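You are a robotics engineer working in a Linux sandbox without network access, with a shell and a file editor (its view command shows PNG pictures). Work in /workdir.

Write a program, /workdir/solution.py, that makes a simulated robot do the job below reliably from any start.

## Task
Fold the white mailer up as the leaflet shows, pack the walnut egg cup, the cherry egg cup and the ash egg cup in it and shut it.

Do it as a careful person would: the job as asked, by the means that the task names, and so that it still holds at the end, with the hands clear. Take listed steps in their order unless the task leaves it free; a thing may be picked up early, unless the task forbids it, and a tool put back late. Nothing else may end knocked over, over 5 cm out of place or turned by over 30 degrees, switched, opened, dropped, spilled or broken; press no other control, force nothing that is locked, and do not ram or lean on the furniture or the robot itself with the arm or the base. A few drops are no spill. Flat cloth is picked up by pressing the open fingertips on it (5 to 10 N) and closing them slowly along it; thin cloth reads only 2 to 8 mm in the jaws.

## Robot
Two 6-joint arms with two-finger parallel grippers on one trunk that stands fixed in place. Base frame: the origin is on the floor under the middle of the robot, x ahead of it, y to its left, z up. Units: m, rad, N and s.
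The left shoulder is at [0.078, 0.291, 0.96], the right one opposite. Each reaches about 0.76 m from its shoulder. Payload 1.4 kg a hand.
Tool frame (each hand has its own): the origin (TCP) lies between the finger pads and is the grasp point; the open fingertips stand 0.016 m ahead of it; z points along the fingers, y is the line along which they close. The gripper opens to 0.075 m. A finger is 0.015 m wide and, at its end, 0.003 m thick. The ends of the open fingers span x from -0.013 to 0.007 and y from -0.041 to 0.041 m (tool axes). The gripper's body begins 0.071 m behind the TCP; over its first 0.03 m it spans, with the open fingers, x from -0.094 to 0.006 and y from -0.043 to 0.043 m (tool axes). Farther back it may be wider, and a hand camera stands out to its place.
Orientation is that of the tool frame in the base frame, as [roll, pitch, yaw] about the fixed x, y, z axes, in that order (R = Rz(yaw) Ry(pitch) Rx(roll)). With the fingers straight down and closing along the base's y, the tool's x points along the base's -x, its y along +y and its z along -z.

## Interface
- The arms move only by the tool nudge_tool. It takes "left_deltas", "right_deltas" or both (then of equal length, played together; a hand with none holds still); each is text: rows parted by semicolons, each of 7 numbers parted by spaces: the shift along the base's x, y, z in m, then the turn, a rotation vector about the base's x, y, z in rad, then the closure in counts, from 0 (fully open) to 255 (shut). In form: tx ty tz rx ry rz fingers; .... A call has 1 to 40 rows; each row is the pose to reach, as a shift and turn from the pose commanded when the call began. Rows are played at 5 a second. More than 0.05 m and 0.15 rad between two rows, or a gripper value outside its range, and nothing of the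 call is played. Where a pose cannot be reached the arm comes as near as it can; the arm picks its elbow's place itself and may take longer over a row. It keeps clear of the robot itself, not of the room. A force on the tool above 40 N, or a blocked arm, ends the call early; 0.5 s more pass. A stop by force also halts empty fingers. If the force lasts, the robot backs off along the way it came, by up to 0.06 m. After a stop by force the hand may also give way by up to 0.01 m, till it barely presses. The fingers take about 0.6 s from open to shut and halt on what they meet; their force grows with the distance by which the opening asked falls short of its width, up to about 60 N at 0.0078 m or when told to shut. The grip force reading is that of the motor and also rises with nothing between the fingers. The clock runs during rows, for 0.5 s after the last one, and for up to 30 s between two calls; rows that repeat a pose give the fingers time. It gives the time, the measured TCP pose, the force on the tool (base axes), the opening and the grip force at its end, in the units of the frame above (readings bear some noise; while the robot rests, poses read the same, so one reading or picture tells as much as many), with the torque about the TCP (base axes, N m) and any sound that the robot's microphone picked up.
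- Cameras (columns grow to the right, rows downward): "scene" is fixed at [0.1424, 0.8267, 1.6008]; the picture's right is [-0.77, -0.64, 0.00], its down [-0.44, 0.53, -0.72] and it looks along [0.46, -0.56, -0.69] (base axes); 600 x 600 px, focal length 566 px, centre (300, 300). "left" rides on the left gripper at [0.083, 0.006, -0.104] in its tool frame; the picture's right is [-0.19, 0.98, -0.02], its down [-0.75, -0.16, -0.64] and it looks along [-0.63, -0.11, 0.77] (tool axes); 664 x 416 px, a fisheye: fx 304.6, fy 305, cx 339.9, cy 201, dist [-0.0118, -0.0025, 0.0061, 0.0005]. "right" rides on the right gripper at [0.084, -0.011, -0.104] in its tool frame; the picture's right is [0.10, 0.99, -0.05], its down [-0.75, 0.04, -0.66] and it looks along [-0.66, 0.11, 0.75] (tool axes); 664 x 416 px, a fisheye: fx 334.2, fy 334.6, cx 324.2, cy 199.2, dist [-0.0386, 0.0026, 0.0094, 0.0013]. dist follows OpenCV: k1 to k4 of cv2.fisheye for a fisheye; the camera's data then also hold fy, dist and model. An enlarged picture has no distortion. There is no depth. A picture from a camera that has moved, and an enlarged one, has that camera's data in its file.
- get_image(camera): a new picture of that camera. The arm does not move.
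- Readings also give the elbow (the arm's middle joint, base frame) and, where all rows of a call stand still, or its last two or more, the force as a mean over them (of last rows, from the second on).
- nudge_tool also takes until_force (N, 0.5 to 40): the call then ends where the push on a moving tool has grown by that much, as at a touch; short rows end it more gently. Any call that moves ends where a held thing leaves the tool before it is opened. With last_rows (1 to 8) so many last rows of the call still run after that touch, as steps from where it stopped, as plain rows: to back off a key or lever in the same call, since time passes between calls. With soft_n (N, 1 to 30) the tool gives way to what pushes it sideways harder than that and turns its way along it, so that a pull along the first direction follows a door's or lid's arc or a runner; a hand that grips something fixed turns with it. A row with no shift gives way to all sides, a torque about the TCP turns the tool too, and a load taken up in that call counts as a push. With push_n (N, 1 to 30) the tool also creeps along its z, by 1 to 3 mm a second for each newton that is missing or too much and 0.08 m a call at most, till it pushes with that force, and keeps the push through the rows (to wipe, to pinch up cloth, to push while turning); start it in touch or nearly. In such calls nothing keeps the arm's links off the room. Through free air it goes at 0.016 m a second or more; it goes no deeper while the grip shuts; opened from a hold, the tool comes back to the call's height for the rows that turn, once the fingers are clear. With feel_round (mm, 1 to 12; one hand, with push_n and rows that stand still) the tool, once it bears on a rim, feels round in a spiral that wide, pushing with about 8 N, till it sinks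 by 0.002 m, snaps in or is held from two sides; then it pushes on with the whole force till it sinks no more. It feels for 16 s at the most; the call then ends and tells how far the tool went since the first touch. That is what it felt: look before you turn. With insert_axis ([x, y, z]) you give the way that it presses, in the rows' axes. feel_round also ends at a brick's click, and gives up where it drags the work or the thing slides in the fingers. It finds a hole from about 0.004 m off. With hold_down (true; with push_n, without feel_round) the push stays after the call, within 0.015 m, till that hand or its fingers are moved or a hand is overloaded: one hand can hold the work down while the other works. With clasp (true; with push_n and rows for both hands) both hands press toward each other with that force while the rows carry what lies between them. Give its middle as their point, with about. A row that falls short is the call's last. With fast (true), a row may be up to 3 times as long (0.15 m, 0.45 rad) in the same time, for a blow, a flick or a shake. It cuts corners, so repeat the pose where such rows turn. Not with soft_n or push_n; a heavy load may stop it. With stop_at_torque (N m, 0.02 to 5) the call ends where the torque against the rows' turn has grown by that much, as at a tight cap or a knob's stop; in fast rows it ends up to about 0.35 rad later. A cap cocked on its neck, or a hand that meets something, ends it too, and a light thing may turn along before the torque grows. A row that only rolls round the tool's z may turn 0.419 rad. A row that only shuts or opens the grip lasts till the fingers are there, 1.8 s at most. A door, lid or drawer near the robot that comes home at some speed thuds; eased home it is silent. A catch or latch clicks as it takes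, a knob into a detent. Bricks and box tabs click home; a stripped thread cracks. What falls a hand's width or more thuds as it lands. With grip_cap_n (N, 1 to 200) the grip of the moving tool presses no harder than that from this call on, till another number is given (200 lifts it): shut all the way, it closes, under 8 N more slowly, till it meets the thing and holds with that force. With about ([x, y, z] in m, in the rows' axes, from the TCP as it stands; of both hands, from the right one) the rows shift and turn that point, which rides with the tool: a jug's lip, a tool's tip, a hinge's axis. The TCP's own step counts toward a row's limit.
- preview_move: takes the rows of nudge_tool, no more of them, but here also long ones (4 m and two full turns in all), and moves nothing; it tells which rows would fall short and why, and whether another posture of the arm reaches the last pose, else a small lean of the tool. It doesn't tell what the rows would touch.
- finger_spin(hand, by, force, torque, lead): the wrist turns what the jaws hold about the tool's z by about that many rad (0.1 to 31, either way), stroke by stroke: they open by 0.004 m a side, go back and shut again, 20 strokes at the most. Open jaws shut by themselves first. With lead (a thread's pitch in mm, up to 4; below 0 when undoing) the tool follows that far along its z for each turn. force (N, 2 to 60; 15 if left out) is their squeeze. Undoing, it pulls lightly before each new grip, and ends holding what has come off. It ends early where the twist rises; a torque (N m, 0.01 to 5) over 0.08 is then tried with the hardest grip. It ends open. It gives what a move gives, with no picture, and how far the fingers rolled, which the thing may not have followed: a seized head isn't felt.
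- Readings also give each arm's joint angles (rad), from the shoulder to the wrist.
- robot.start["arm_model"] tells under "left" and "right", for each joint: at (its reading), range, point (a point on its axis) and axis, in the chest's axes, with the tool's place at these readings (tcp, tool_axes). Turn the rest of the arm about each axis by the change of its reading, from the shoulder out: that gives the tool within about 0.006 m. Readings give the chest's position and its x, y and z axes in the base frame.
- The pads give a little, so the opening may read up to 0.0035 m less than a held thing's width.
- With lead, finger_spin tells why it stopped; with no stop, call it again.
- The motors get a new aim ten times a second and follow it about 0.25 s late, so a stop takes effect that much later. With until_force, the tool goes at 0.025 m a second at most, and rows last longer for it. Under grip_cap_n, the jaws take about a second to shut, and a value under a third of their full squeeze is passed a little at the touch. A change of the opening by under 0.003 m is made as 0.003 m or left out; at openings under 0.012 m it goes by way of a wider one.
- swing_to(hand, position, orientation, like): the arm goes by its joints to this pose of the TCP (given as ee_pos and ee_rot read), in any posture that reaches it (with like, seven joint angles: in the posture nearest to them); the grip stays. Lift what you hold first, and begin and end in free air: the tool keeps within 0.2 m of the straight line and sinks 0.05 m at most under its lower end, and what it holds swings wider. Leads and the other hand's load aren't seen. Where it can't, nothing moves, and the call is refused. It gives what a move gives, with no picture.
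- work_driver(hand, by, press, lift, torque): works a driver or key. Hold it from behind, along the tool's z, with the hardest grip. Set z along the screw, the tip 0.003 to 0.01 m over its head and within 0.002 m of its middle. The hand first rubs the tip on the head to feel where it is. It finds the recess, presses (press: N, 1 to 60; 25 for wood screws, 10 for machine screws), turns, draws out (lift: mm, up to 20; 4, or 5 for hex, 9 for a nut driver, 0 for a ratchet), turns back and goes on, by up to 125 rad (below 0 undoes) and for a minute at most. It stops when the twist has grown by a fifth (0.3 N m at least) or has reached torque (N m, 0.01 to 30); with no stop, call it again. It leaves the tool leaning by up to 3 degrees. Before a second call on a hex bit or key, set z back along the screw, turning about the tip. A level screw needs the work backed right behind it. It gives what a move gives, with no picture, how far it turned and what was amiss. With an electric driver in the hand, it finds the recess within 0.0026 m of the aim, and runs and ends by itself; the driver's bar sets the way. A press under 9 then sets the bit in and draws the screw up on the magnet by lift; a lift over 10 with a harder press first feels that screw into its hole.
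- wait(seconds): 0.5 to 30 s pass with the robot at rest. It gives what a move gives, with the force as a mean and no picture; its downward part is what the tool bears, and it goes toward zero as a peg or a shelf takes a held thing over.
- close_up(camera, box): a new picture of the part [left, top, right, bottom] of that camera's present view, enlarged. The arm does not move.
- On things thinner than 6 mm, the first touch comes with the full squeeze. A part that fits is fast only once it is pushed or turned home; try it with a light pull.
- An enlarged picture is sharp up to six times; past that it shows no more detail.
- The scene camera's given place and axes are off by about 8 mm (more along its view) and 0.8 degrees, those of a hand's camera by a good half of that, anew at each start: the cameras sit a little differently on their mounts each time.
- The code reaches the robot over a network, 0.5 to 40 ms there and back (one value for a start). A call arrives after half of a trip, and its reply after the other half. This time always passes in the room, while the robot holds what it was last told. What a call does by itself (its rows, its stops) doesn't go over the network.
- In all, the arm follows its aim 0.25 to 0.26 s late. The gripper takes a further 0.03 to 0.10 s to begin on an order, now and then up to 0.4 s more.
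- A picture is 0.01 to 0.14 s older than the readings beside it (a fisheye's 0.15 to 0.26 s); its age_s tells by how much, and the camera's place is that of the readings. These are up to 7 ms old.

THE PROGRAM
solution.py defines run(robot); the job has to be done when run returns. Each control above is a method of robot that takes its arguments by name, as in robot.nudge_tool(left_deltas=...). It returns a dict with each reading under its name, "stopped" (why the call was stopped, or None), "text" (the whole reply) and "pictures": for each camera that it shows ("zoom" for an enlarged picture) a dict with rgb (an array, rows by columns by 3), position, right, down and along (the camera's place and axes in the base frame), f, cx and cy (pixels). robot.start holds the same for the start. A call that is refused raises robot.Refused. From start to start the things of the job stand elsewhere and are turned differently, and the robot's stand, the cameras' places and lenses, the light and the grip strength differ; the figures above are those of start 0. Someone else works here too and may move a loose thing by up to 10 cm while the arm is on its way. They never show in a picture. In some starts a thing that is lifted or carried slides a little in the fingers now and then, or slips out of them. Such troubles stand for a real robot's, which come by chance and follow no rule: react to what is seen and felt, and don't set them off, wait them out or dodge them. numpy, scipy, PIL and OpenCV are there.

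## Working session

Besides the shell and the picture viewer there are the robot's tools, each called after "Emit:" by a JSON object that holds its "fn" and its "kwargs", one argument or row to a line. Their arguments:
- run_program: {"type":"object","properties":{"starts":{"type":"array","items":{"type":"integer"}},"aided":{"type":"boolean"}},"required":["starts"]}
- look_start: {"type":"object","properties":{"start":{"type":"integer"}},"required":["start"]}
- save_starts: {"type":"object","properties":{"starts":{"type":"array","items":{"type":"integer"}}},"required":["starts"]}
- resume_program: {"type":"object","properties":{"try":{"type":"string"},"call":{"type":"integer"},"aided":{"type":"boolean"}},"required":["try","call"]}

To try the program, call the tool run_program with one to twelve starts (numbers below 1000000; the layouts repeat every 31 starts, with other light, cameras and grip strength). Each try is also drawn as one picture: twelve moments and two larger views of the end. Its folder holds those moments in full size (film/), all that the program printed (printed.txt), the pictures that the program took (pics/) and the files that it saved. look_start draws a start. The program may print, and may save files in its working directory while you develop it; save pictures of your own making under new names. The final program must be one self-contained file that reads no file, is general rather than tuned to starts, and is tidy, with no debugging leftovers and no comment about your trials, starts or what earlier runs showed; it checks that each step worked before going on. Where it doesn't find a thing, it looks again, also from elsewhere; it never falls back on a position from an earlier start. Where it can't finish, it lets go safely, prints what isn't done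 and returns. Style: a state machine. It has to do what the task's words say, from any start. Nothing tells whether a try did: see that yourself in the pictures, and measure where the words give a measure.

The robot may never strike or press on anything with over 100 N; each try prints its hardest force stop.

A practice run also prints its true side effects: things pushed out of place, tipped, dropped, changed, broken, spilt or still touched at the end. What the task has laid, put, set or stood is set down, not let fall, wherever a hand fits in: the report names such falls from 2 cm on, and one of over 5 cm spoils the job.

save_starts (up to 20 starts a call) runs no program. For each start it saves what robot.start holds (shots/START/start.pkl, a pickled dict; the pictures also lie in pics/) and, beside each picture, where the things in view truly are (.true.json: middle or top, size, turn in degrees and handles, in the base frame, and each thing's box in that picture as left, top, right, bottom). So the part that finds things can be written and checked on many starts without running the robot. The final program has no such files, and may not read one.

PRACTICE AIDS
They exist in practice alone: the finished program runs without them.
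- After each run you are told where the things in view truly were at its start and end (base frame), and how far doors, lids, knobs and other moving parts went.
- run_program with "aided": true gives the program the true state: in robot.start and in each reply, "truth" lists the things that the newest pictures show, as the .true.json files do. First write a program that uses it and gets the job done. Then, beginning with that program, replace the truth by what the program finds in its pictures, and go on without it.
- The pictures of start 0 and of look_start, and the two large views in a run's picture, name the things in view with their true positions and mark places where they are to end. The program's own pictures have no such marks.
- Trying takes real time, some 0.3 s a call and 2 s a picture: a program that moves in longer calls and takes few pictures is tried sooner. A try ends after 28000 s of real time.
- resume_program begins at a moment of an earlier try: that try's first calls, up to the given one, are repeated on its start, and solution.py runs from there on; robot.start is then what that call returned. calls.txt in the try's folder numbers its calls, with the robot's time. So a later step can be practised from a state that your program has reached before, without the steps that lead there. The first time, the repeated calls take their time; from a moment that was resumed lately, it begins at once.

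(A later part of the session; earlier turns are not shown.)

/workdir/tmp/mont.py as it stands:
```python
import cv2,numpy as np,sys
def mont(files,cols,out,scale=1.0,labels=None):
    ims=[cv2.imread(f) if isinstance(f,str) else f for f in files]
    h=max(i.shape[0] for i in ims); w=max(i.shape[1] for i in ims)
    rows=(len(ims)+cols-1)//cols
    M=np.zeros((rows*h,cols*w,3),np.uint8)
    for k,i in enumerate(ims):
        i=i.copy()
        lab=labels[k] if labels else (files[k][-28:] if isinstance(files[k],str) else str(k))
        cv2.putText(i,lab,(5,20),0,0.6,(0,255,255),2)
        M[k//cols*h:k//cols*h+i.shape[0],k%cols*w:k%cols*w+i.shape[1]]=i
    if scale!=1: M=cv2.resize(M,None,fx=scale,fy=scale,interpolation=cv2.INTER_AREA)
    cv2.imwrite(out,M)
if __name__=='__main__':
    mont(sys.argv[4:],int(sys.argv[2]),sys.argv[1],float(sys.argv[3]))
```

```bash
cd /workdir && cat src/40_view.py && sed -n 1,200p src/30_mailer.py
```

```text
# ---------------------------------------------------------------- pictures

class View:
    """A picture with its camera (axes: right, down, along) and the balls that may hide things from it."""

    def __init__(self, picture):
        self.rgb = np.asarray(picture["rgb"], np.float32)
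        self.soft = cv2.GaussianBlur(self.rgb, (0, 0), 0.6)
        self.pale = self.soft @ np.float32([0, 0.3, 0.7])
        turned = Rotation.from_matrix(np.column_stack([picture[k] for k in ("right", "down", "along")])).as_matrix()
        self.given = pose(np.array(picture["position"]) * 1000, turned)
        self.camera = self.given
        self.focal = np.array([picture["f"], picture.get("fy") or picture["f"]])
        self.centre = np.array([picture["cx"], picture["cy"]]) - 0.5
        self.lens = picture["dist"] if picture.get("model") == "fisheye" else None
        self.balls = np.zeros((0, 4))

    def put(self, camera, balls):
        self.camera = camera
        balls = np.vstack([balls, SHOULDERS])
        self.balls = balls[np.linalg.norm(balls[:, :3] - camera[:3, 3], axis=1) > 60] + [0, 0, 0, 5]

    def bend(self, angle):
        return angle * (1 + sum(k * angle ** (2 * i + 2) for i, k in enumerate(self.lens)))

    def project(self, points):
        d = apply(invert(self.camera), points)
        if self.lens is None:
            return self.centre + self.focal * d[..., :2] / np.maximum(d[..., 2:], 1)
        off = np.maximum(np.linalg.norm(d[..., :2], axis=-1, keepdims=True), 1e-9)
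        return self.centre + self.focal * d[..., :2] / off * self.bend(np.minimum(np.arctan2(off, d[..., 2:]), 1.4))

    def rays(self, pixels):
        d = (np.asarray(pixels, float) - self.centre) / self.focal
        off = np.maximum(np.linalg.norm(d, axis=-1, keepdims=True), 1e-9)
        angle = np.arctan(off)
        if self.lens is not None:
            angle = off
            for _ in range(6):
                angle = angle + 0.8 * (off - self.bend(np.minimum(angle, 1.4)))
        return np.concatenate([d / off * np.sin(angle), np.cos(angle)], -1) @ self.camera[:3, :3].T

    def sample(self, picture, pixels):
        if not pixels.size:
            return np.zeros(pixels.shape[:-1] + picture.shape[2:])
        flat = pixels.reshape(-1, pixels.shape[-2], 2).astype(np.float32)
        values = cv2.remap(picture, flat[..., 0], flat[..., 1], cv2.INTER_LINEAR, borderMode=cv2.BORDER_REPLICATE)
        return values.reshape(pixels.shape[:-1] + picture.shape[2:])

    def shows(self, points):
        """Which points lie in the picture and not behind the robot."""
        pixels = self.project(points)
        inside = ((pixels > 3) & (pixels < np.array(self.rgb.shape[1::-1]) - 4)).all(-1)
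        if self.lens is not None:
            inside &= np.linalg.norm(pixels - self.centre, axis=-1) < 0.47 * self.rgb.shape[1]
        sight, balls = points - self.camera[:3, 3], self.balls[:, :3] - self.camera[:3, 3]
        if self.camera[2, 3] > PLATFORM[1]:
            share = np.maximum(PLATFORM[1] - points[..., 2], 0) / np.maximum(-sight[..., 2], 1)
            inside &= (points[..., 0] - share * sight[..., 0] > PLATFORM[0]) | (points[..., 1] - share * sight[..., 1] > 550)
        along = unit(sight) @ balls.T
        hidden = ((balls ** 2).sum(1) - along ** 2 < self.balls[:, 3] ** 2) & (along > 0)
        return inside & ~(hidden & (along < np.linalg.norm(sight, axis=-1)[..., None] + 5)).any(-1)


def find_fingertip(view, point):
    """The pixel of a dark fingertip's end, near where point should show against something pale; or None."""
    x, y = np.round(view.project(point)).astype(int) - 36
    patch = cv2.resize(view.pale[y:y + 80, x:x + 72], None, fx=4, fy=4, interpolation=cv2.INTER_CUBIC)
    dark, pale = np.percentile(patch, [2, 70])
    parts, count = ndimage.label(ndimage.binary_opening(patch < (dark + pale) / 2, iterations=3))
    sizes = [(parts == k).sum() * (parts[-4] == k).any() for k in range(1, count + 1)]
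    if pale < 1.6 * dark or not any(sizes):
        return None
    rows, columns = np.nonzero(parts == 1 + np.argmax(sizes))
    end = np.array([columns[rows < rows.min() + 4].mean() + 0.5, rows.min()])
    return end / 4 - 0.5 + (x, y) if rows.min() > 8 else None


class Outline:
    """The mailer's edges that a view should show as a step in colour or shade."""

    def __init__(self, view, mailer, chosen=None):
        placed, eye = mailer.placements(), view.camera[:3, 3]
        index = np.flatnonzero(np.ones(len(EDGE_PANEL)) if chosen is None else chosen[EDGE_PANEL])
        panel = EDGE_PANEL[index]
        turns = placed[panel, :3, :3]
        point = place(placed, panel, EDGE_POINT[index])
        out, normal = np.einsum("nij,nj->ni", turns, EDGE_OUT[index]), turns[:, :, 2]
        along = np.cross(normal, out)
        sight, far = unit(point - eye), np.linalg.norm(point - eye, axis=1)
        facing = -(sight * normal).sum(1)
        aside = unit(np.cross(sight, along))
        aside *= np.sign((aside * out).sum(1))[:, None]
        within = cast(placed, eye, unit(point - 1.2 * aside - eye)).min(0)
        beyond = cast(placed, eye, unit(point + 2 * aside - eye))
        face, next_face = normal * np.sign(facing)[:, None], placed[beyond.argmin(0), :3, 2]
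        next_face *= -np.sign((sight * next_face).sum(1))[:, None]
        free, shaded = np.isinf(beyond.min(0)), (face * next_face).sum(1) < 0.8
        overlap = EDGE_CUT[index] & (shaded | ((sight * out).sum(1) < -0.25)) & (beyond.min(0) > far - 3)
        ridge = ~EDGE_CUT[index] & shaded & ((next_face * out).sum(1) > 0)
        keep = (np.abs(facing) > 0.12) & (np.abs(within - far) < 2 + 1.3 / np.maximum(np.abs(facing), 0.12))
        keep &= free | overlap | ridge
        keep[keep] = view.shows(point[keep])
        self.index, self.panel, self.free, self.aside = index[keep], panel[keep], free[keep], aside[keep]
        rim = np.where(EDGE_CUT[index, None], face, np.where(free[:, None], aside, face + out))
        self.point = (point + rim * CARD / 2)[keep]
        self.pixel = view.project(self.point)
        self.slope = np.stack([view.project(self.point + 0.1 * a) - self.pixel for a in np.eye(3)], -1) * 10
        run = unit(np.einsum("nij,nj->ni", self.slope, along[keep]))
        across = run[:, ::-1] * (1, -1)
        self.across = across * np.sign((across * np.einsum("nij,nj->ni", self.slope, aside[keep])).sum(1))[:, None]
        self.view = view

    def drops(self, reach):
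        """How steeply the picture changes across each edge, from -reach to reach pixels off it."""
        offsets = np.arange(-reach - 4, reach + 2)
        line = self.view.sample(self.view.soft, self.pixel[:, None] + offsets[:, None] * self.across[:, None])
        drop = (line[:, 3:-2] - line[:, 5:]) / (ndimage.maximum_filter1d(line, 9, axis=1)[:, 4:-1] + 25)
        darker, browner = drop @ [0, 0.3, 0.7], drop @ [-1, 0, 1]
        return np.maximum(darker, -0.6 * darker) + self.free[:, None] * np.clip(1.5 * browner, -0.05, 1)

    def measure(self, reach):
        """For each edge, the distance to the likeliest step in the picture, and that step's clearness (0 to 1)."""
        drop = self.drops(reach + 1)
        offsets = np.arange(-reach, reach + 1)
        peak = (drop[:, 1:-1] >= drop[:, :-2]) & (drop[:, 1:-1] >= drop[:, 2:])
        best = np.argmax(np.minimum(drop[:, 1:-1], 0.25) * peak * np.exp(-(offsets / reach) ** 2), 1)
        a, b, c = (drop[np.arange(len(best)), best + k] for k in range(3))
        fine = np.clip((a - c) / np.minimum(2 * (a - 2 * b + c), -1e-6), -0.5, 0.5)
        return offsets[best] + fine, np.clip((b - 0.03) / 0.06, 0, 1) * peak[np.arange(len(best)), best]

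    def found(self, slack=1.5):
        """How surely each edge is there (0 to 1)."""
        off, clear = self.measure(int(2 * slack))
        return clear * np.exp(-(off / slack) ** 2 / 2)

    def evidence(self, slack=1.5):
        return float((self.found(slack) - np.where(self.free, 0.45, 0.3)).sum())


class Fit:
    """Fits a camera's correction (a twist about pivot) and the crease angles to the edges in one view."""

    def __init__(self, view, mailer, pivot, spread, doubt):
        self.view, self.mailer, self.pivot, self.spread = view, mailer, pivot, spread
        self.first_camera = view.camera
        self.first_angles = np.array(list(mailer.angles.values()))
        self.doubt = doubt
        self.step = np.zeros(6)
        self.cover = np.diag(np.r_[np.zeros(6), np.radians(list(doubt.values())) ** 2])
        self.cover[:6, :6] = spread
        self.prior = np.linalg.inv(self.cover)

    def set_step(self, step):
        self.step = step
        self.view.camera = twist(self.pivot, step) @ self.first_camera

    def jacobian(self, edges):
        """How far the correction and each crease move the edges across the picture."""
        pull = np.einsum("ni,nij->nj", edges.across, edges.slope)
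        columns = [-pull, -np.cross(edges.point - self.pivot, pull)]
        for name, placed in zip(NAMES[1:], self.mailer.placements()[1:]):
            arm = np.cross(edges.point - apply(placed, PANELS[name].at), pull)
            columns.append(arm @ placed[:3, :3] @ PANELS[name].axis * CARRIED[name][edges.panel])
        return np.column_stack(columns)

    def refine(self, reaches, chosen=None):
        for reach in reaches:
            edges = Outline(self.view, self.mailer, chosen)
            off, clear = edges.measure(reach)
            jacobian = self.jacobian(edges)
            state = np.r_[self.step, np.radians(list(self.mailer.angles.values()) - self.first_angles)]
            change = np.zeros(len(state))
            for k in range(5):
                scale = max(0.9, reach / (1.5 + k))
                weight = clear / (1 + ((off - jacobian @ change) / scale) ** 2) ** 2 / (2 * scale ** 2)
                self.cover = np.linalg.inv(jacobian.T @ (jacobian * weight[:, None]) + self.prior)
                change = self.cover @ (jacobian.T @ (weight * off) - self.prior @ state)
            state += change
            self.set_step(state[:6])
            self.mailer = self.mailer.folded(dict(zip(NAMES[1:], self.first_angles + np.degrees(state[6:]))))

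    def guesses(self, chosen):
        """Camera corrections, drawn from the prior, under which the card's outline encloses something pale."""
        edges = Outline(self.view, self.mailer, chosen)
        pick = np.flatnonzero(edges.free)[::max(1, edges.free.sum() // 70)]
        if len(pick) < 10:
            return []
        probes = np.vstack([edges.point[pick] + s * edges.aside[pick] for s in (-9, 9)]) - self.pivot
        smooth = cv2.GaussianBlur(np.log(self.view.rgb + 40) @ np.float32([-1, 0, 1.5]), (0, 0), 3)
        random, root = np.random.default_rng(0), np.linalg.cholesky(self.spread)

        def best(draws, count):
            steps = draws @ root.T
            points = (probes - steps[:, None, :3]) @ Rotation.from_rotvec(steps[:, 3:]).as_matrix() + self.pivot
            pale = self.view.sample(smooth, self.view.project(points))
            score = np.clip(pale[:, :len(pick)] - pale[:, len(pick):], -0.3, 0.3).mean(1)
            return draws[np.argsort(0.002 * (draws ** 2).sum(1) - score)[:count]]

        draws = best(random.normal(size=(3000, 6)), 40)
        for width, count in ((0.4, 30), (0.2, 20), (0.1, 4)):
            draws = best(np.repeat(draws, 30, 0) + width * random.normal(size=(30 * len(draws), 6)), count)
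        return list(draws @ root.T)

    def find_camera(self, chosen):
        mailer, results = self.mailer, []

        def attempt(step):
            self.mailer = mailer
            self.set_step(step)
            self.refine((18, 12, 7, 4, 3), chosen)
            edges = Outline(self.view, self.mailer, chosen)
            results.append((edges.evidence() - self.step @ self.prior[:6, :6] @ self.step / 2, self.step, self.mailer))
            return edges.evidence() > max(35, 0.4 * len(edges.index))

        if not attempt(np.zeros(6)):
            self.mailer = mailer
            self.set_step(np.zeros(6))
            any(attempt(step) for step in self.guesses(chosen))
        _, step, self.mailer = max(results, key=lambda result: result[0])
        self.set_step(step)

    def scan(self, name, chosen, width):
        """The likeliest angle of one crease within width of the expected one, and how much better it fits."""
        middle, doubt = self.first_angles[NAMES.index(name) - 1], self.doubt[name]

        def score(angle):
            found = Outline(self.view, self.mailer.folded({name: angle}), chosen).found(2)
            return (found - 0.25).sum() - 2.5 * np.log1p(((angle - middle) / doubt) ** 2 / 2)

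        angles = np.arange(max(middle - width, -70 if name == "lid" else -10), min(middle + width, 140),
                           1.0 if name in ("back", "lid") else 2.0)
        best, angle = max((score(a), a) for a in [middle, *angles])
        return angle, best - score(self.mailer.angles[name])

    def repair(self):
        """Looks farther for panels whose edges are missing."""
        before = self.judge(), self.mailer, self.step, self.cover
        for number, name in enumerate(NAMES[1:], 6):
            chosen = CARRIED[name] & ~(CARRIED["lid"] & (name == "back"))
            edges = Outline(self.view, self.mailer, chosen)
            missing = (edges.found() < 0.5).sum()
            if missing > 4 + 0.15 * len(edges.index) and not name.endswith("top"):
                angle, gain = self.scan(name, chosen, 32)
                if gain > 3:
                    surprise = np.radians(angle - self.first_angles[number - 6])
                    self.prior[number, number] = 1 / (1 / self.prior[number, number] + surprise ** 2)
                    self.mailer = self.mailer.folded({name: angle})
        self.refine((5, 3, 3))
        if self.judge() < before[0]:
            _, self.mailer, step, self.cover = before
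            self.set_step(step)

    def judge(self):
        edges = Outline(self.view, self.mailer)
        self.found, self.panel, self.evidence = edges.found(), edges.panel, edges.evidence()
        return self.evidence

    def solve(self):
        open_creases = [name for name in NAMES[1:] if self.doubt[name] > 6]

        def settled():
            return ~np.any([np.zeros(len(NAMES), bool)] + [CARRIED[name] for name in open_creases], 0)

        self.find_camera(settled())
        while open_creases:
            name = open_creases.pop(0)
            self.mailer = self.mailer.folded({name: self.scan(name, settled() | CARRIED[name], 2.5 * self.doubt[name])[0]})
            self.refine((5, 3), settled())
        self.repair()
        return self.judge() > max(20, 0.26 * len(self.found))


# ---------------------------------------------------------------- the mailer's cut
# Mailer frame: origin on the table under the floor's middle, x to the right, y toward the lid, z up.

CARD = 1.5
HALF_WIDTH, HALF_DEPTH, WALL = 90.7, 58.6, 53.5


def arc(centre, radius, start, end):
    return [(centre[0] + radius * np.cos(a), centre[1] + radius * np.sin(a))
            for a in np.radians(np.linspace(start, end, 5))]


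def mirrored(half):
    return half + [(-x, y) for x, y in half[::-1]]


class Panel:
    """A stiff piece of the blank, hinged on its parent at a crease through `at`; `out` points away from it."""

    def __init__(self, parent, at, out, outline):
        self.parent = parent
        self.at, self.out = np.array([*at, CARD / 2]), np.array([*out, 0.0])
        self.axis = np.cross(self.out, Z)
        self.outline = np.array(outline, float)


def cut_panels():
    w, d, top = HALF_WIDTH, HALF_DEPTH, HALF_DEPTH + WALL
    notch = arc((0, -112.6), 10.8, 0, 80)
    panels = {
        "floor": Panel(None, (0, 0), (1, 0), mirrored([(w, -d), (w, d)])),
        "front": Panel("floor", (0, -d), (0, -1), mirrored([(88.4, -d), (88.4, -112.6)] + notch)),
        "back": Panel("floor", (0, d), (0, 1), mirrored([(88.4, d), (88.4, top)])),
        "lid": Panel("back", (0, top), (0, 1), mirrored([(82.4, top), (82.4, 225.8)])),
        "tuck": Panel("lid", (0, 225.8), (0, 1), mirrored([(79, 225.8)] + arc((57, 253), 22, 0, 90))),
    }
    ear = np.array([(88.4, 60.7), (139, 60.7), (143, 64.7), (143, 94.8), (118, 108.6), (88.4, 111)])
    inner = [(149.5, 56.2), (202.3, 53.3), (202.3, -53.3), (149.5, -56.2)]
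    wing = [(82.4, 114), (92.5, 116.5), (103.6, 124.2), (110.4, 131.7), (128.6, 162.3), (128.6, 206), (82.4, 222)]
    for side, s in SIGN.items():
        for name, parent, at, outline in (
                ("front ear", "front", (88.4, -85), ear * (1, -1)),
                ("back ear", "back", (88.4, 85), ear),
                ("outer", "floor", (w, 0), [(w, -59), (144.9, -59), (144.9, 59), (w, 59)]),
                ("top", side + " outer", (144.9, 0), [(144.9, -56), (149.5, -56), (149.5, 56), (144.9, 56)]),
                ("inner", side + " top", (149.5, 0), inner),
                ("wing", "lid", (82.4, 170), wing)):
            panels[f"{side} {name}"] = Panel(parent, (s * at[0], at[1]), (s, 0), np.array(outline) * (s, 1))
    return panels


PANELS = cut_panels()
NAMES = list(PANELS)
SLOTS = [np.array([(84.5, 18.5), (88, 18.5), (88, 43.2), (84.5, 43.2)]) * (a, b) for a in (-1, 1) for b in (-1, 1)]
MAP_SCALE, MAP_ORIGIN, MAP_SIZE = 4, np.array([220, 130]), 1760


def panel_map():
    """The flat blank as a picture of panel numbers (-1: no card)."""
    picture = np.full((MAP_SIZE, MAP_SIZE), -1, np.int16)
    for number, outline in [*enumerate(p.outline for p in PANELS.values()), *((-1, slot) for slot in SLOTS)]:
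        cv2.fillPoly(picture, [np.round((outline + MAP_ORIGIN) * MAP_SCALE).astype(np.int32)], number)
    return picture


PANEL_MAP = panel_map()
PANEL_DISTANCE = np.array([ndimage.distance_transform_edt(PANEL_MAP[::MAP_SCALE, ::MAP_SCALE] != number)
                           for number in range(len(NAMES))], np.float32)
BLANK_DISTANCE = PANEL_DISTANCE.min(0)


def panel_at(points):
    cell = np.clip((points[..., :2] + MAP_ORIGIN) * MAP_SCALE + 0.5, 0, MAP_SIZE - 1).astype(int)
    return PANEL_MAP[cell[..., 1], cell[..., 0]]


def edge_samples():
    """Points along all outlines: panel number, place, outward normal, and whether the card is cut there."""
    rows = []
    for number, outline in [*enumerate(p.outline for p in PANELS.values()), *((0, slot) for slot in SLOTS)]:
        for a, b in zip(outline, np.roll(outline, -1, 0)):
            count = int(np.linalg.norm(b - a) / 3.4)
            out = unit([b[1] - a[1], a[0] - b[0]])
            out *= -1 if panel_at((a + b) / 2 + 0.7 * out) == number else 1
            rows += [(number, *(a + (b - a) * (k + 0.5) / count), CARD / 2, *out, 0) for k in range(count)]
    rows = np.array(rows)
    return rows[:, 0].astype(int), rows[:, 1:4], rows[:, 4:], panel_at(rows[:, 1:4] + 0.7 * rows[:, 4:]) < 0


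EDGE_PANEL, EDGE_POINT, EDGE_OUT, EDGE_CUT = edge_samples()


def carried_by(hinge):
    """Which panels move with a crease."""
    def hangs(name):
        return name is not None and (name == hinge or hangs(PANELS[name].parent))
    return np.array([hangs(name) for name in NAMES])


CARRIED = {name: carried_by(name) for name in NAMES}


def place(placed, panel, points):
    return np.einsum("nij,nj->ni", placed[panel, :3, :3], points) + placed[panel, :3, 3]


def side_wall(side, outer=90.0, top=88.0, inner=91.0):
    return {side + " outer": outer, side + " top": top, side + " inner": inner}


class Mailer:
    """Where the mailer lies and how far each crease is folded (degrees)."""

    def __init__(self, frame, angles=None):
        self.frame, self.placed = frame, None
        self.angles = dict.fromkeys(NAMES[1:], 0.0) | (angles or {})

    def folded(self, angles):
        return Mailer(self.frame, self.angles | angles)

    def rolled(self, side, degrees):
        """The mailer with one side lifted off the table."""
        return Mailer(self.frame @ about(-100.0 * SIGN[side] * X, turn(Y, -SIGN[side] * degrees)), self.angles)

    def yaw(self):
        return np.degrees(np.arctan2(self.frame[1, 0], self.frame[0, 0]))

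    def placements(self):
        """For each panel, the transform from the flat blank into the base frame."""
        if self.placed is None:
            placed = {"floor": self.frame}
            for name in NAMES[1:]:
                panel = PANELS[name]
                placed[name] = placed[panel.parent] @ about(panel.at, turn(panel.axis, self.angles[name]))
            self.placed = np.array(list(placed.values()))
        return self.placed

    def placement(self, name):
        return self.placements()[NAMES.index(name)]

    def gap(self, balls, touching=()):
        """How far balls stay from the card; the fingers may meet the floor and the panels named."""
        placed = self.placements()
        local = (balls[:, :3] - placed[:, None, :3, 3]) @ placed[:, :3, :3]
        cell = np.clip(local[..., :2] + MAP_ORIGIN, 0, len(PANEL_DISTANCE[0]) - 1)
        column, row = np.round(cell).astype(int).transpose(2, 0, 1)
        beside = PANEL_DISTANCE[np.arange(len(NAMES))[:, None], row, column] + np.abs(local[..., :2] + MAP_ORIGIN - cell).max(-1)
        allowed = np.array([name in touching or self.lies(name) for name in NAMES])[:, None] & (balls[:, 3] < FINGER)
        return float(np.where(allowed, 999, np.hypot(beside, local[..., 2]) - balls[:, 3] - 1).min())

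    def holds(self, point):
        return (np.abs(apply(invert(self.frame), point)[:2]) < (HALF_WIDTH, HALF_DEPTH)).all()

    def lies(self, name):
        return name == "floor" or self.angles[name] < 8 and self.lies(PANELS[name].parent)


def cast(placed, eye, rays):
    """Distance along each ray to each panel (inf where it misses)."""
    turns, origins = placed[:, :3, :3], placed[:, :3, 3]
    start = np.einsum("pij,pi->pj", turns, eye - origins)[:, None]
    way = rays @ turns
    reach = (CARD / 2 - start[..., 2]) / np.where(np.abs(way[..., 2]) < 1e-6, 1e-6, way[..., 2])
    hit = panel_at(start + reach[..., None] * way) == np.arange(len(placed))[:, None]
    return np.where(hit & (reach > 0), reach, np.inf)
```

```bash
cd /workdir && cat dev/dbg.py dev/full.py dev/short.py dev/t.py mk.sh dev/lib.py; ls runs/056_start7 | tail -40
```

```text
# ---- development harness
import pickle, time, os, builtins, traceback
np.set_printoptions(precision=1, suppress=True, linewidth=200)
_out = open("out.txt", "w")
def say(*a): builtins.print(*a, file=_out, flush=True)
LONG = {"front": "front wall", "back": "back wall", "lid": "lid", "tuck": "tuck flap"}
for _s in SIDES: LONG.update({_s + " front ear": _s + " front ear", _s + " back ear": _s + " back ear", _s + " outer": _s + " outer wall", _s + " top": _s + " wall top", _s + " inner": _s + " inner wall", _s + " wing": _s + " lid wing"})
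def short(n): return n if " " not in n else "".join(w[0] for w in n.split())
class Spy:
    def __init__(self, robot):
        self.r, self.start, self.Refused, self.n, self.last, self.truth, self.age = robot, robot.start, robot.Refused, 0, robot.start, {}, {}
        self.moved = 0
    def note(self, r):
        for t in r.get("truth") or []:
            n = t["name"].replace("white mailer ", ""); self.truth[n] = t; self.age[n] = self.n
    def __getattr__(self, name):
        def call(**kw):
            r = getattr(self.r, name)(**kw); self.n += 1; self.last = r; self.note(r); self.moved = self.moved if name in ("get_image", "close_up") else self.n
            odd = [l[-170:] for l in r["text"].split("\n") if any(w in l for w in ("reach", "sound", "heard", "click", "thud", "stopped", "blocked"))]
            if odd: say("   !!", self.n, *odd)
            return r
        return call
def tell(g, tag="", side=None):
    r = g.robot; m = r.truth.get("white mailer"); f = g.mailer.frame; s = ""
    if side:
        a = g.arms[side]; s = f"{side[0]} tip={apply(invert(f) @ a.tool(), TIP)} aim={apply(invert(f) @ a.aimed(), TIP)} F={(f[:3,:3].T @ a.force).round(0)} o={a.opening:.0f} "
    if m: s += f"box={(np.array(m['centre']) * 1000).round().astype(int)},{m['yaw']:.0f},{m['tilt']} "
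    if not side: s += f"est={f[:3,3]},{g.mailer.yaw():.1f} "
    for n in NAMES[1:]:
        t = r.truth.get(LONG[n]); fresh = t is not None and r.age[LONG[n]] >= r.moved; e = g.mailer.angles[n]
        key = (round(t['now']) if fresh else None, None if side else round(e))
        old = g.__dict__.setdefault("told", {}).get(n, (0, 0))
        if any(k is not None and abs(k - o) > 1 for k, o in zip(key, old)) or (fresh and not side and abs(t['now'] - e) > 3):
            s += f" {short(n)}=" + (f"{t['now']:.0f}" if fresh else "?") + ("" if side else f"/{e:.0f}" + (f"~{g.doubt[n]:.0f}" if g.doubt[n] > 2 else ""))
            g.told[n] = tuple(o if k is None else k for k, o in zip(key, old))
    say(f"[{r.n}] {tag} {s}")
def overlay(view, mailer, name):
    im = cv2.resize(view.rgb[:, :, ::-1].astype(np.uint8), None, fx=1, fy=1)
    o = Outline(view, mailer)
    for p, w in zip(o.pixel, o.found()):
        cv2.circle(im, tuple(np.round(p * 8).astype(int)), 6, (0, 200, 0) if w > .4 else (0, 0, 255), -1, cv2.LINE_AA, 3)
    cv2.imwrite(name + ".jpg", im, [cv2.IMWRITE_JPEG_QUALITY, 92])
_fit = Rig.fit
def _spy_fit(self, camera, view, *a):
    name = f"v{self.robot.n:03d}{camera[0]}"
    pickle.dump(dict(camera=camera, view={k: (v.astype(np.uint8) if k == "rgb" else v) for k, v in view.__dict__.items() if k not in ("pale", "soft")}, state=freeze(self), truth=self.robot.truth, age={k: self.robot.n - v for k, v in self.robot.age.items()}), open(name + ".pkl", "wb"))
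    if CHEAT: cheat(self)
    t0 = time.time(); fit = _fit(self, camera, view, *a)
    overlay(view, self.mailer, name)
    tell(self, f"look {camera[0]} " + (f"{fit.found.mean():.2f}x{len(fit.found)}" if fit else "FAILED") + f" {time.time()-t0:.1f}s")
    return fit
Rig.fit = _spy_fit
def freeze(g):
    d = {k: v for k, v in g.__dict__.items() if k not in ("robot", "arms", "belief", "mailer", "heard", "bench", "album")}
    d["bench"] = g.bench and {k: v for k, v in g.bench.__dict__.items() if k != "free"}
    d["first_pictures"] = {c: {**p, "rgb": np.shape(p["rgb"])} for c, p in g.first_pictures.items()}
    return dict(rest=d, mean=g.belief.mean, cover=g.belief.cover, angles=g.mailer.angles,
                arms={s: {k: v for k, v in a.__dict__.items() if k not in ("chain", "nominal")} for s, a in g.arms.items()},
                chains={s: a.nominal.__dict__ for s, a in g.arms.items()})
def thaw(cls, robot, d):
    g = cls.__new__(cls); g.cups = []; g.rivals = []; g.__dict__.update(d["rest"]); g.robot, g.heard, g.belief, g.arms = robot, "", Belief(), {}
    g.belief.mean, g.belief.cover = d["mean"].copy(), d["cover"].copy(); g.mailer = Mailer(g.belief.frame(), d["angles"])
    for s in SIDES:
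        a = g.arms[s] = Arm.__new__(Arm); a.lost = a.laden = False; a.__dict__.update(d["arms"][s]); a.nominal = Chain.__new__(Chain); a.nominal.__dict__.update(d["chains"][s])
    b = g.bench = Bench.__new__(Bench); g.album = []
    b.__dict__.update(d["rest"].get("bench") or dict(height=746., point=np.array([275., 0, 746]), inward=unit([1, -.08, 0]), taken=(CELLS[..., 0] > 590) & (np.abs(CELLS[..., 1] - 70) > 165)))
    b.free = ndimage.distance_transform_edt(~b.taken) * CELL
    g.recalibrate()
    g.first_pictures = {c: {**p, "rgb": np.zeros(p["rgb"], np.uint8)} for c, p in g.first_pictures.items()}
    return g
def mark(g, tag):
    pickle.dump(freeze(g), open(f"state_{g.robot.n}.pkl", "wb")); say(f"=== MARK {tag} call {g.robot.n}")
def zoom(g, radius=190, height=50):
    v = View(g.first_pictures["scene"]); v.camera = moved(v.given, g.belief["scene"]); p = g.mailer.frame[:3, 3] + Z * height
    c = v.project(p); h = v.focal[0] * radius / np.linalg.norm(p - v.camera[:3, 3]); c = np.clip(c, h, 600 - h)
    pic = g.robot.close_up(camera="scene", box=[int(c[0] - h), int(c[1] - h), int(c[0] + h), int(c[1] + h)])["pictures"]["zoom"]
    cv2.imwrite(f"z{g.robot.n:03d}.jpg", np.asarray(pic["rgb"])[:, :, ::-1])
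    return pic

_plans = Hands.plans
def _spy_plans(self, side, motion, options, others=None, count=1):
    t0 = time.time(); r = _plans(self, side, motion, options, others, count)
    if VERBOSE: say("     plan", side[0], [(round(p.margin), tuple(o for o in p.option if not isinstance(o, np.ndarray))) for p in r[:2]], f"{time.time()-t0:.1f}s")
    return r
Hands.plans = _spy_plans
VERBOSE = True
CHEAT = False
def stepwise(g, side, keys, tag="", first=0):
    for i, k in enumerate(keys):
        if i < first: continue
        g.move(side, *([kk.way for kk in keys[:i + 1]] if i == first else [k.way])); tell(g, f"{tag}{i}", side)
def run(robot):
    spy = Spy(robot)
    if RESUME:
        import base64, zlib
        g = thaw(Job, spy, pickle.loads(zlib.decompress(base64.b64decode(RESUME[1])))); spy.n = RESUME[0]
    else:
        g = Job(spy)
    spy.note(robot.start)
    try:
        experiment(g)
    except Exception:
        say('\n'.join(l[:170] for l in traceback.format_exc().split('\n') if '^^' not in l and '~~' not in l)[-900:])
    try: mark(g, "end")
    except Exception as e: say("no mark", e)
def cheat(g):
    r = g.robot
    g.expect({n: r.truth[LONG[n]]["now"] for n in NAMES[1:] if LONG[n] in r.truth and r.age[LONG[n]] >= r.moved}, 1.0)
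def peek(g, side, radius=200):
    g.belief.loosen(3, 2); pic = zoom(g, radius); v = g.view(side); cheat(g); g.fit(side, v); cheat(g)
def ang(g, *names):
    """true angles of some creases, by zooming on them until they are listed"""
    out = []
    for n in names:
        r = g.robot
        if r.age.get(LONG[n], -9) < r.moved:
            v = View(g.first_pictures["scene"]); v.camera = moved(v.given, g.belief["scene"])
            c = v.project(apply(g.mailer.placement(n), [*PANELS[n].outline.mean(0), 0]))
            r.close_up(camera="scene", box=[int(c[0] - 14), int(c[1] - 14), int(c[0] + 14), int(c[1] + 14)])
        for cam in SIDES:
            if r.age.get(LONG[n], -9) < r.moved: r.get_image(camera=cam)
        out.append(f"{short(n)}={r.truth[LONG[n]]['now']:.0f}" if r.age.get(LONG[n], -9) >= r.moved else short(n) + "=?")
    return " ".join(out)
def why(g, side, keys, others=None):
    arm = g.arms[side]; out = []
    for way, m, t in keys:
        q = arm.nominal.guess(way.pose); lim = arm.nominal.limits
        sl = np.minimum(q - lim[:, 0], lim[:, 1] - q); sl[2] = min(sl[2], q[2] - .6); p = g.posture(side, way.pose)
        if p is None: out.append(f"j{sl.argmin()}:{np.degrees(sl.min()):.0f}!"); continue
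        b = arm.chain.balls(p, way.gap); body = b[b[:, 3] > 9]
        v = dict(table=(body[:, 2] - body[:, 3]).min() - g.mailer.frame[2, 3], plat=g.elbow_room(b), things=g.bench.gap(b), cups=ball_gap(b, g.cup_balls()), card=m.gap(b, t), arm=ball_gap(b, others) if others is not None else 99)
        n = min(v, key=v.get); out.append(f"{n} {v[n]:.0f}")
    return ", ".join(out)
def snap(g, side, name): cv2.imwrite(name + ".jpg", np.asarray(g.robot.get_image(camera=side)["pictures"][side]["rgb"])[:, :, ::-1])
def closeup(g, side, point, radius, name):
    v = g.view(side); p = apply(g.mailer.frame, point); c = v.project(p); h = v.focal[0] * radius / np.linalg.norm(p - v.camera[:3, 3])
    pic = g.robot.close_up(camera=side, box=[int(c[0] - 1.6 * h), int(c[1] - h), int(c[0] + 1.6 * h), int(c[1] + h)])["pictures"]["zoom"]
    cv2.imwrite(name + ".jpg", np.asarray(pic["rgb"])[:, :, ::-1], [cv2.IMWRITE_JPEG_QUALITY, 95])

def print(*a): say("PRINT", *a)
VERBOSE = False
T0 = time.time()
STOP = None
class Stop(Exception): pass
def _wrap(name):
    f = getattr(Job, name)
    def step(self):
        if self.__dict__.get("state") != name:
            self.state = name
            if self.mailer: mark(self, f"{name} t={self.robot.last.get('t', 0):.0f} real={time.time() - T0:.0f}")
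        elif not self.caution: pickle.dump(freeze(self), open(f"state_{self.robot.n}.pkl", "wb")); say("--", name, self.robot.n)
        if name == STOP: raise Stop()
        return f(self)
    setattr(Job, name, step)
for _n in Job.STEPS: _wrap(_n)
def fr(f): return None if f is None else f"({f[0,3]:.0f},{f[1,3]:.0f},{Mailer(f).yaw():.0f})"
def _spy(cls, name, show):
    f = getattr(cls, name)
    def call(self, *a, **k):
        t0 = time.time(); r = f(self, *a, **k); s = show(self, r, *a)
        if s: say(f"  {name} {s} {time.time() - t0:.0f}s")
        return r
    setattr(cls, name, call)
_spy(Porter, "best_place", lambda g, r, frames, tasks: r[1] is not g.mailer.frame and f"{r[0]:.0f} {fr(r[1])}")
_spy(Porter, "drag_plans", lambda g, r, frames: r and f"{len(frames)} {fr(frames[0])}->{fr(frames[-1])} {[p.option for p in r.values()]}")
_spy(Porter, "carry", lambda g, r, frames: f"{r} {fr(g.mailer.frame)}")
def true_cups(g): return " ".join(f"{(np.array(t['centre']) * 1000).round().astype(int)}" + (f"tilt{t['tilt']}" if t['tilt'] > 3 else "") for n, t in g.robot.truth.items() if n.endswith("cup") and "centre" in t)
_spy(Porter, "search_cups", lambda g, r, n: f"{[c[:2].round().astype(int).tolist() for c in g.cups]} true {true_cups(g)} edge {g.bench.point[0]:.0f},{g.bench.inward[1] * 57.3:.1f}")
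_spy(Porter, "move_cup", lambda g, r, *a: f"-> {r[:2]} true {true_cups(g)}")
_fc = find_cups
def find_cups(views, *a):
    r = _fc(views, *a); v = views[0]; im = v.rgb[:, :, ::-1].astype(np.uint8)
    for sc, f in r[:5]:
        c = tuple(np.round(v.project(f + CUP_HEIGHT * Z)).astype(int)); cv2.circle(im, c, 2, (0, 255, 0), -1); cv2.putText(im, f"{sc:.2f}", c, 0, .45, (0, 255, 255))
    cv2.imwrite(f"c{G.robot.n:03d}.jpg", im); say("   cups", G.robot.n, [round(float(x[0]), 2) for x in r[:4]])
    pickle.dump(dict(view={k: (x.astype(np.uint8) if k == "rgb" else x) for k, x in v.__dict__.items() if k not in ("pale", "soft")}, state=freeze(G), truth=G.robot.truth, box=a[1:]), open(f"c{G.robot.n:03d}.pkl", "wb"))
    return r
def experiment(g):
    global G; G = g
    if RESUME: g.tries[g.state] -= 1
    try: g.work(g.__dict__.get("state", "find_mailer"))
    except Stop: pass
def trace(*names, pics=()):
    _play = Rig.play
    def play(self, rows, **k):
        r = _play(self, rows, **k); play.n += 1
        for s in rows: tell(self, f"#{play.n} " + ang(self, *names), s)
        if play.n in pics: zoom(self, 230)
        return r
    play.n = 0; Rig.play = play
def once(name):
    f = getattr(Job, name)
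    def g(self, *a, **k): f(self, *a, **k); raise Stop()
    setattr(Job, name, g)
Job.STEPS = {k: min(v, n) for (k, v), n in zip(Job.STEPS.items(), (3, 3, 6, 5, 3, 7, 8, 8, 3, 6, 2, 3))}
Job.STEPS = {k: min(v, n) for (k, v), n in zip(Job.STEPS.items(), (3, 3, 6, 5, 3, 7, 8, 8, 3, 6, 2, 3))}
_p = Rig.play
def play(self, rows, **k):
    r = _p(self, rows, **k)
    if len(rows) == 2 and self.state == "fold_front":
        m = self.robot.truth.get("white mailer")
        say("    D", *[f"{apply(a.tool(), TIP)[:2].round()} aim{apply(a.aimed(), TIP)[:2].round()} F{a.force.round()}" for a in self.arms.values()], m and ((np.array(m["centre"][:2]) * 1000).round(), m["yaw"]))
    return r
Rig.play = play
#!/bin/bash
# ./mk.sh dev/eN.py [runs/X/state_N.pkl]  -> solution.py with the debug harness
cd /workdir; cat src/*.py dev/dbg.py "$1" > solution.py
if [ -n "$2" ]; then python3 -c "
import sys,base64,zlib,re
f=sys.argv[1]; print('RESUME = (%s, %r)'%(re.search(r'state_(\d+)',f)[1],base64.b64encode(zlib.compress(open(f,'rb').read())).decode()))" $2 >> solution.py; else echo "RESUME = None" >> solution.py; fi
python3 -m py_compile solution.py
"""offline access to the modules in src/"""
import sys, json, pickle, glob, os, re
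open('/tmp/all_src.py', 'w').write("".join(open(_f).read() for _f in sorted(glob.glob('/workdir/src/*.py'))))
exec(compile(open('/tmp/all_src.py').read(), '/tmp/all_src.py', 'exec'))
np.set_printoptions(precision=2, suppress=True, linewidth=200)
def picture(f):
    f = f.replace('.png', '')
    c = json.load(open(f + '.json'))
    c['rgb'] = cv2.imread(f + '.png')[:, :, ::-1].copy()
    return c
def reading(r, s): return pose(np.array(r[s + '_ee_pos']) * 1000, Rotation.from_euler('xyz', r[s + '_ee_rot']).as_matrix())
def draw(view, mailer, scale=1, reach=3):
    im = cv2.resize(view.rgb[:, :, ::-1].astype(np.uint8), None, fx=scale, fy=scale, interpolation=cv2.INTER_CUBIC)
    o = Outline(view, mailer)
    if len(o.index):
        d, w = o.measure(reach)
        for p, dd, ww in zip(o.pixel, d, w):
            cv2.circle(im, tuple(np.round(((p + .5) * scale - .5) * 8).astype(int)), 8, (0, 200, 0) if ww > .5 and abs(dd) < 1.5 else (0, 0, 255), -1, cv2.LINE_AA, 3)
    return im
def grid(ims, cols, out='/workdir/tmp/m.png'):
    h = max(i.shape[0] for i in ims); w = max(i.shape[1] for i in ims)
    rows = -(-len(ims) // cols)
    m = np.zeros((rows * h, cols * w, 3), np.uint8)
    for k, i in enumerate(ims):
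        m[k // cols * h:k // cols * h + i.shape[0], k % cols * w:k % cols * w + i.shape[1]] = i
    cv2.imwrite(out, m)
def load_state(f):
    src = open('/workdir/dev/dbg.py').read(); ns = globals()
    exec(src[src.index('def thaw('):src.index('def mark(')], ns)
    d = pickle.load(open(f, 'rb'))
    return ns['thaw'](Job, None, d.get('state', d))
LONG = {"front": "front wall", "back": "back wall", "lid": "lid", "tuck": "tuck flap"}
for _s in SIDES: LONG.update({_s + " front ear": _s + " front ear", _s + " back ear": _s + " back ear", _s + " outer": _s + " outer wall", _s + " top": _s + " wall top", _s + " inner": _s + " inner wall", _s + " wing": _s + " lid wing"})
def short(n): return n if " " not in n else "".join(w[0] for w in n.split())
def unpack(d):
    v = View.__new__(View); v.__dict__.update(d); v.rgb = v.rgb.astype(np.float32)
    v.soft = cv2.GaussianBlur(v.rgb, (0, 0), 0.6); v.pale = cv2.GaussianBlur(0.7 * v.rgb[..., 2] + 0.3 * v.rgb[..., 1], (0, 0), 0.6); return v
def case(f):
    d = pickle.load(open(f, 'rb')); g = load_state(f)
    true = {n: d['truth'][LONG[n]]['now'] for n in NAMES[1:] if LONG[n] in d['truth'] and d['age'][LONG[n]] <= 1}
    return g, d['camera'], unpack(d['view']), true, d['truth'].get('white mailer')
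def label(im, t): cv2.putText(im, t, (4, 14), 0, 0.5, (0, 255, 255), 1, cv2.LINE_AA); return im
_src = open('/workdir/dev/dbg.py').read(); exec(_src[_src.index('def why('):_src.index('def snap(')]); exec(_src[_src.index('def fr(f)'):_src.index('def _spy(cls')])
def last_state(d): return load_state(max(glob.glob(d + '/state_*.pkl'), key=os.path.getmtime))
v322r.jpg
v322r.pkl
v328r.jpg
v328r.pkl
v330r.jpg
v330r.pkl
v332r.jpg
v332r.pkl
v335l.jpg
v335l.pkl
v339r.jpg
v339r.pkl
v346r.jpg
v346r.pkl
v348r.jpg
v348r.pkl
v350r.jpg
v350r.pkl
v352r.jpg
v352r.pkl
v358r.jpg
v358r.pkl
v360r.jpg
v360r.pkl
v368r.jpg
v368r.pkl
v370r.jpg
v370r.pkl
v379r.jpg
v379r.pkl
v381r.jpg
v381r.pkl
v390r.jpg
v390r.pkl
v397r.jpg
v397r.pkl
v405r.jpg
v405r.pkl
v407r.jpg
v407r.pkl
```

```bash
cd /workdir && python3 log.py 056_start7 "MARK fold_tuck" 3500; ls runs/056_start7/c3*.jpg runs/056_start7/c4*.jpg; python3 tmp/mont.py tmp/m.png 2 0.9 $(ls runs/056_start7/c3[6-9]*.jpg | head -4)
```

```text
# fold_tuck t=0 call 350; 358r lid=-30? tuck=61/110; 360r tuck=112? rw=94/98; 
# pack t=0 call 360; 
PRINT pack: an egg cup isn't where it should be; 368r tuck=61/113; 370r rw=94;  search_cups [[391, -489], [470, -401], [383, -400]] edge 285,4.5; 
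PRINT pack: an egg cup isn't where it should be; 379r li=88?;  search_cups [[390, -490], [470, -402], [379, -400]] edge 285,4.5; 
PRINT pack: an egg cup isn't where it should be;  search_cups [[383, -401], [395, -490], [475, -405]] edge 285,4.5; 
PRINT pack: an egg cup isn't where it should be;  search_cups [[378, -398], [468, -399], [390, -486]] edge 285,4.5; 
PRINT pack: an egg cup isn't where it should be; 405r rw=94/98; 407r rw=94;  search_cups [[381, -398], [471, -399], [394, -485]] edge 285,4.5; 
PRINT pack: an egg cup isn't where it should be; 
PRINT Not done: pack, shut, leave; 
# end call 412;
runs/056_start7/c365.jpg
runs/056_start7/c372.jpg
runs/056_start7/c374.jpg
runs/056_start7/c376.jpg
runs/056_start7/c383.jpg
runs/056_start7/c385.jpg
runs/056_start7/c387.jpg
runs/056_start7/c392.jpg
runs/056_start7/c394.jpg
runs/056_start7/c399.jpg
runs/056_start7/c402.jpg
runs/056_start7/c409.jpg
runs/056_start7/c411.jpg
```

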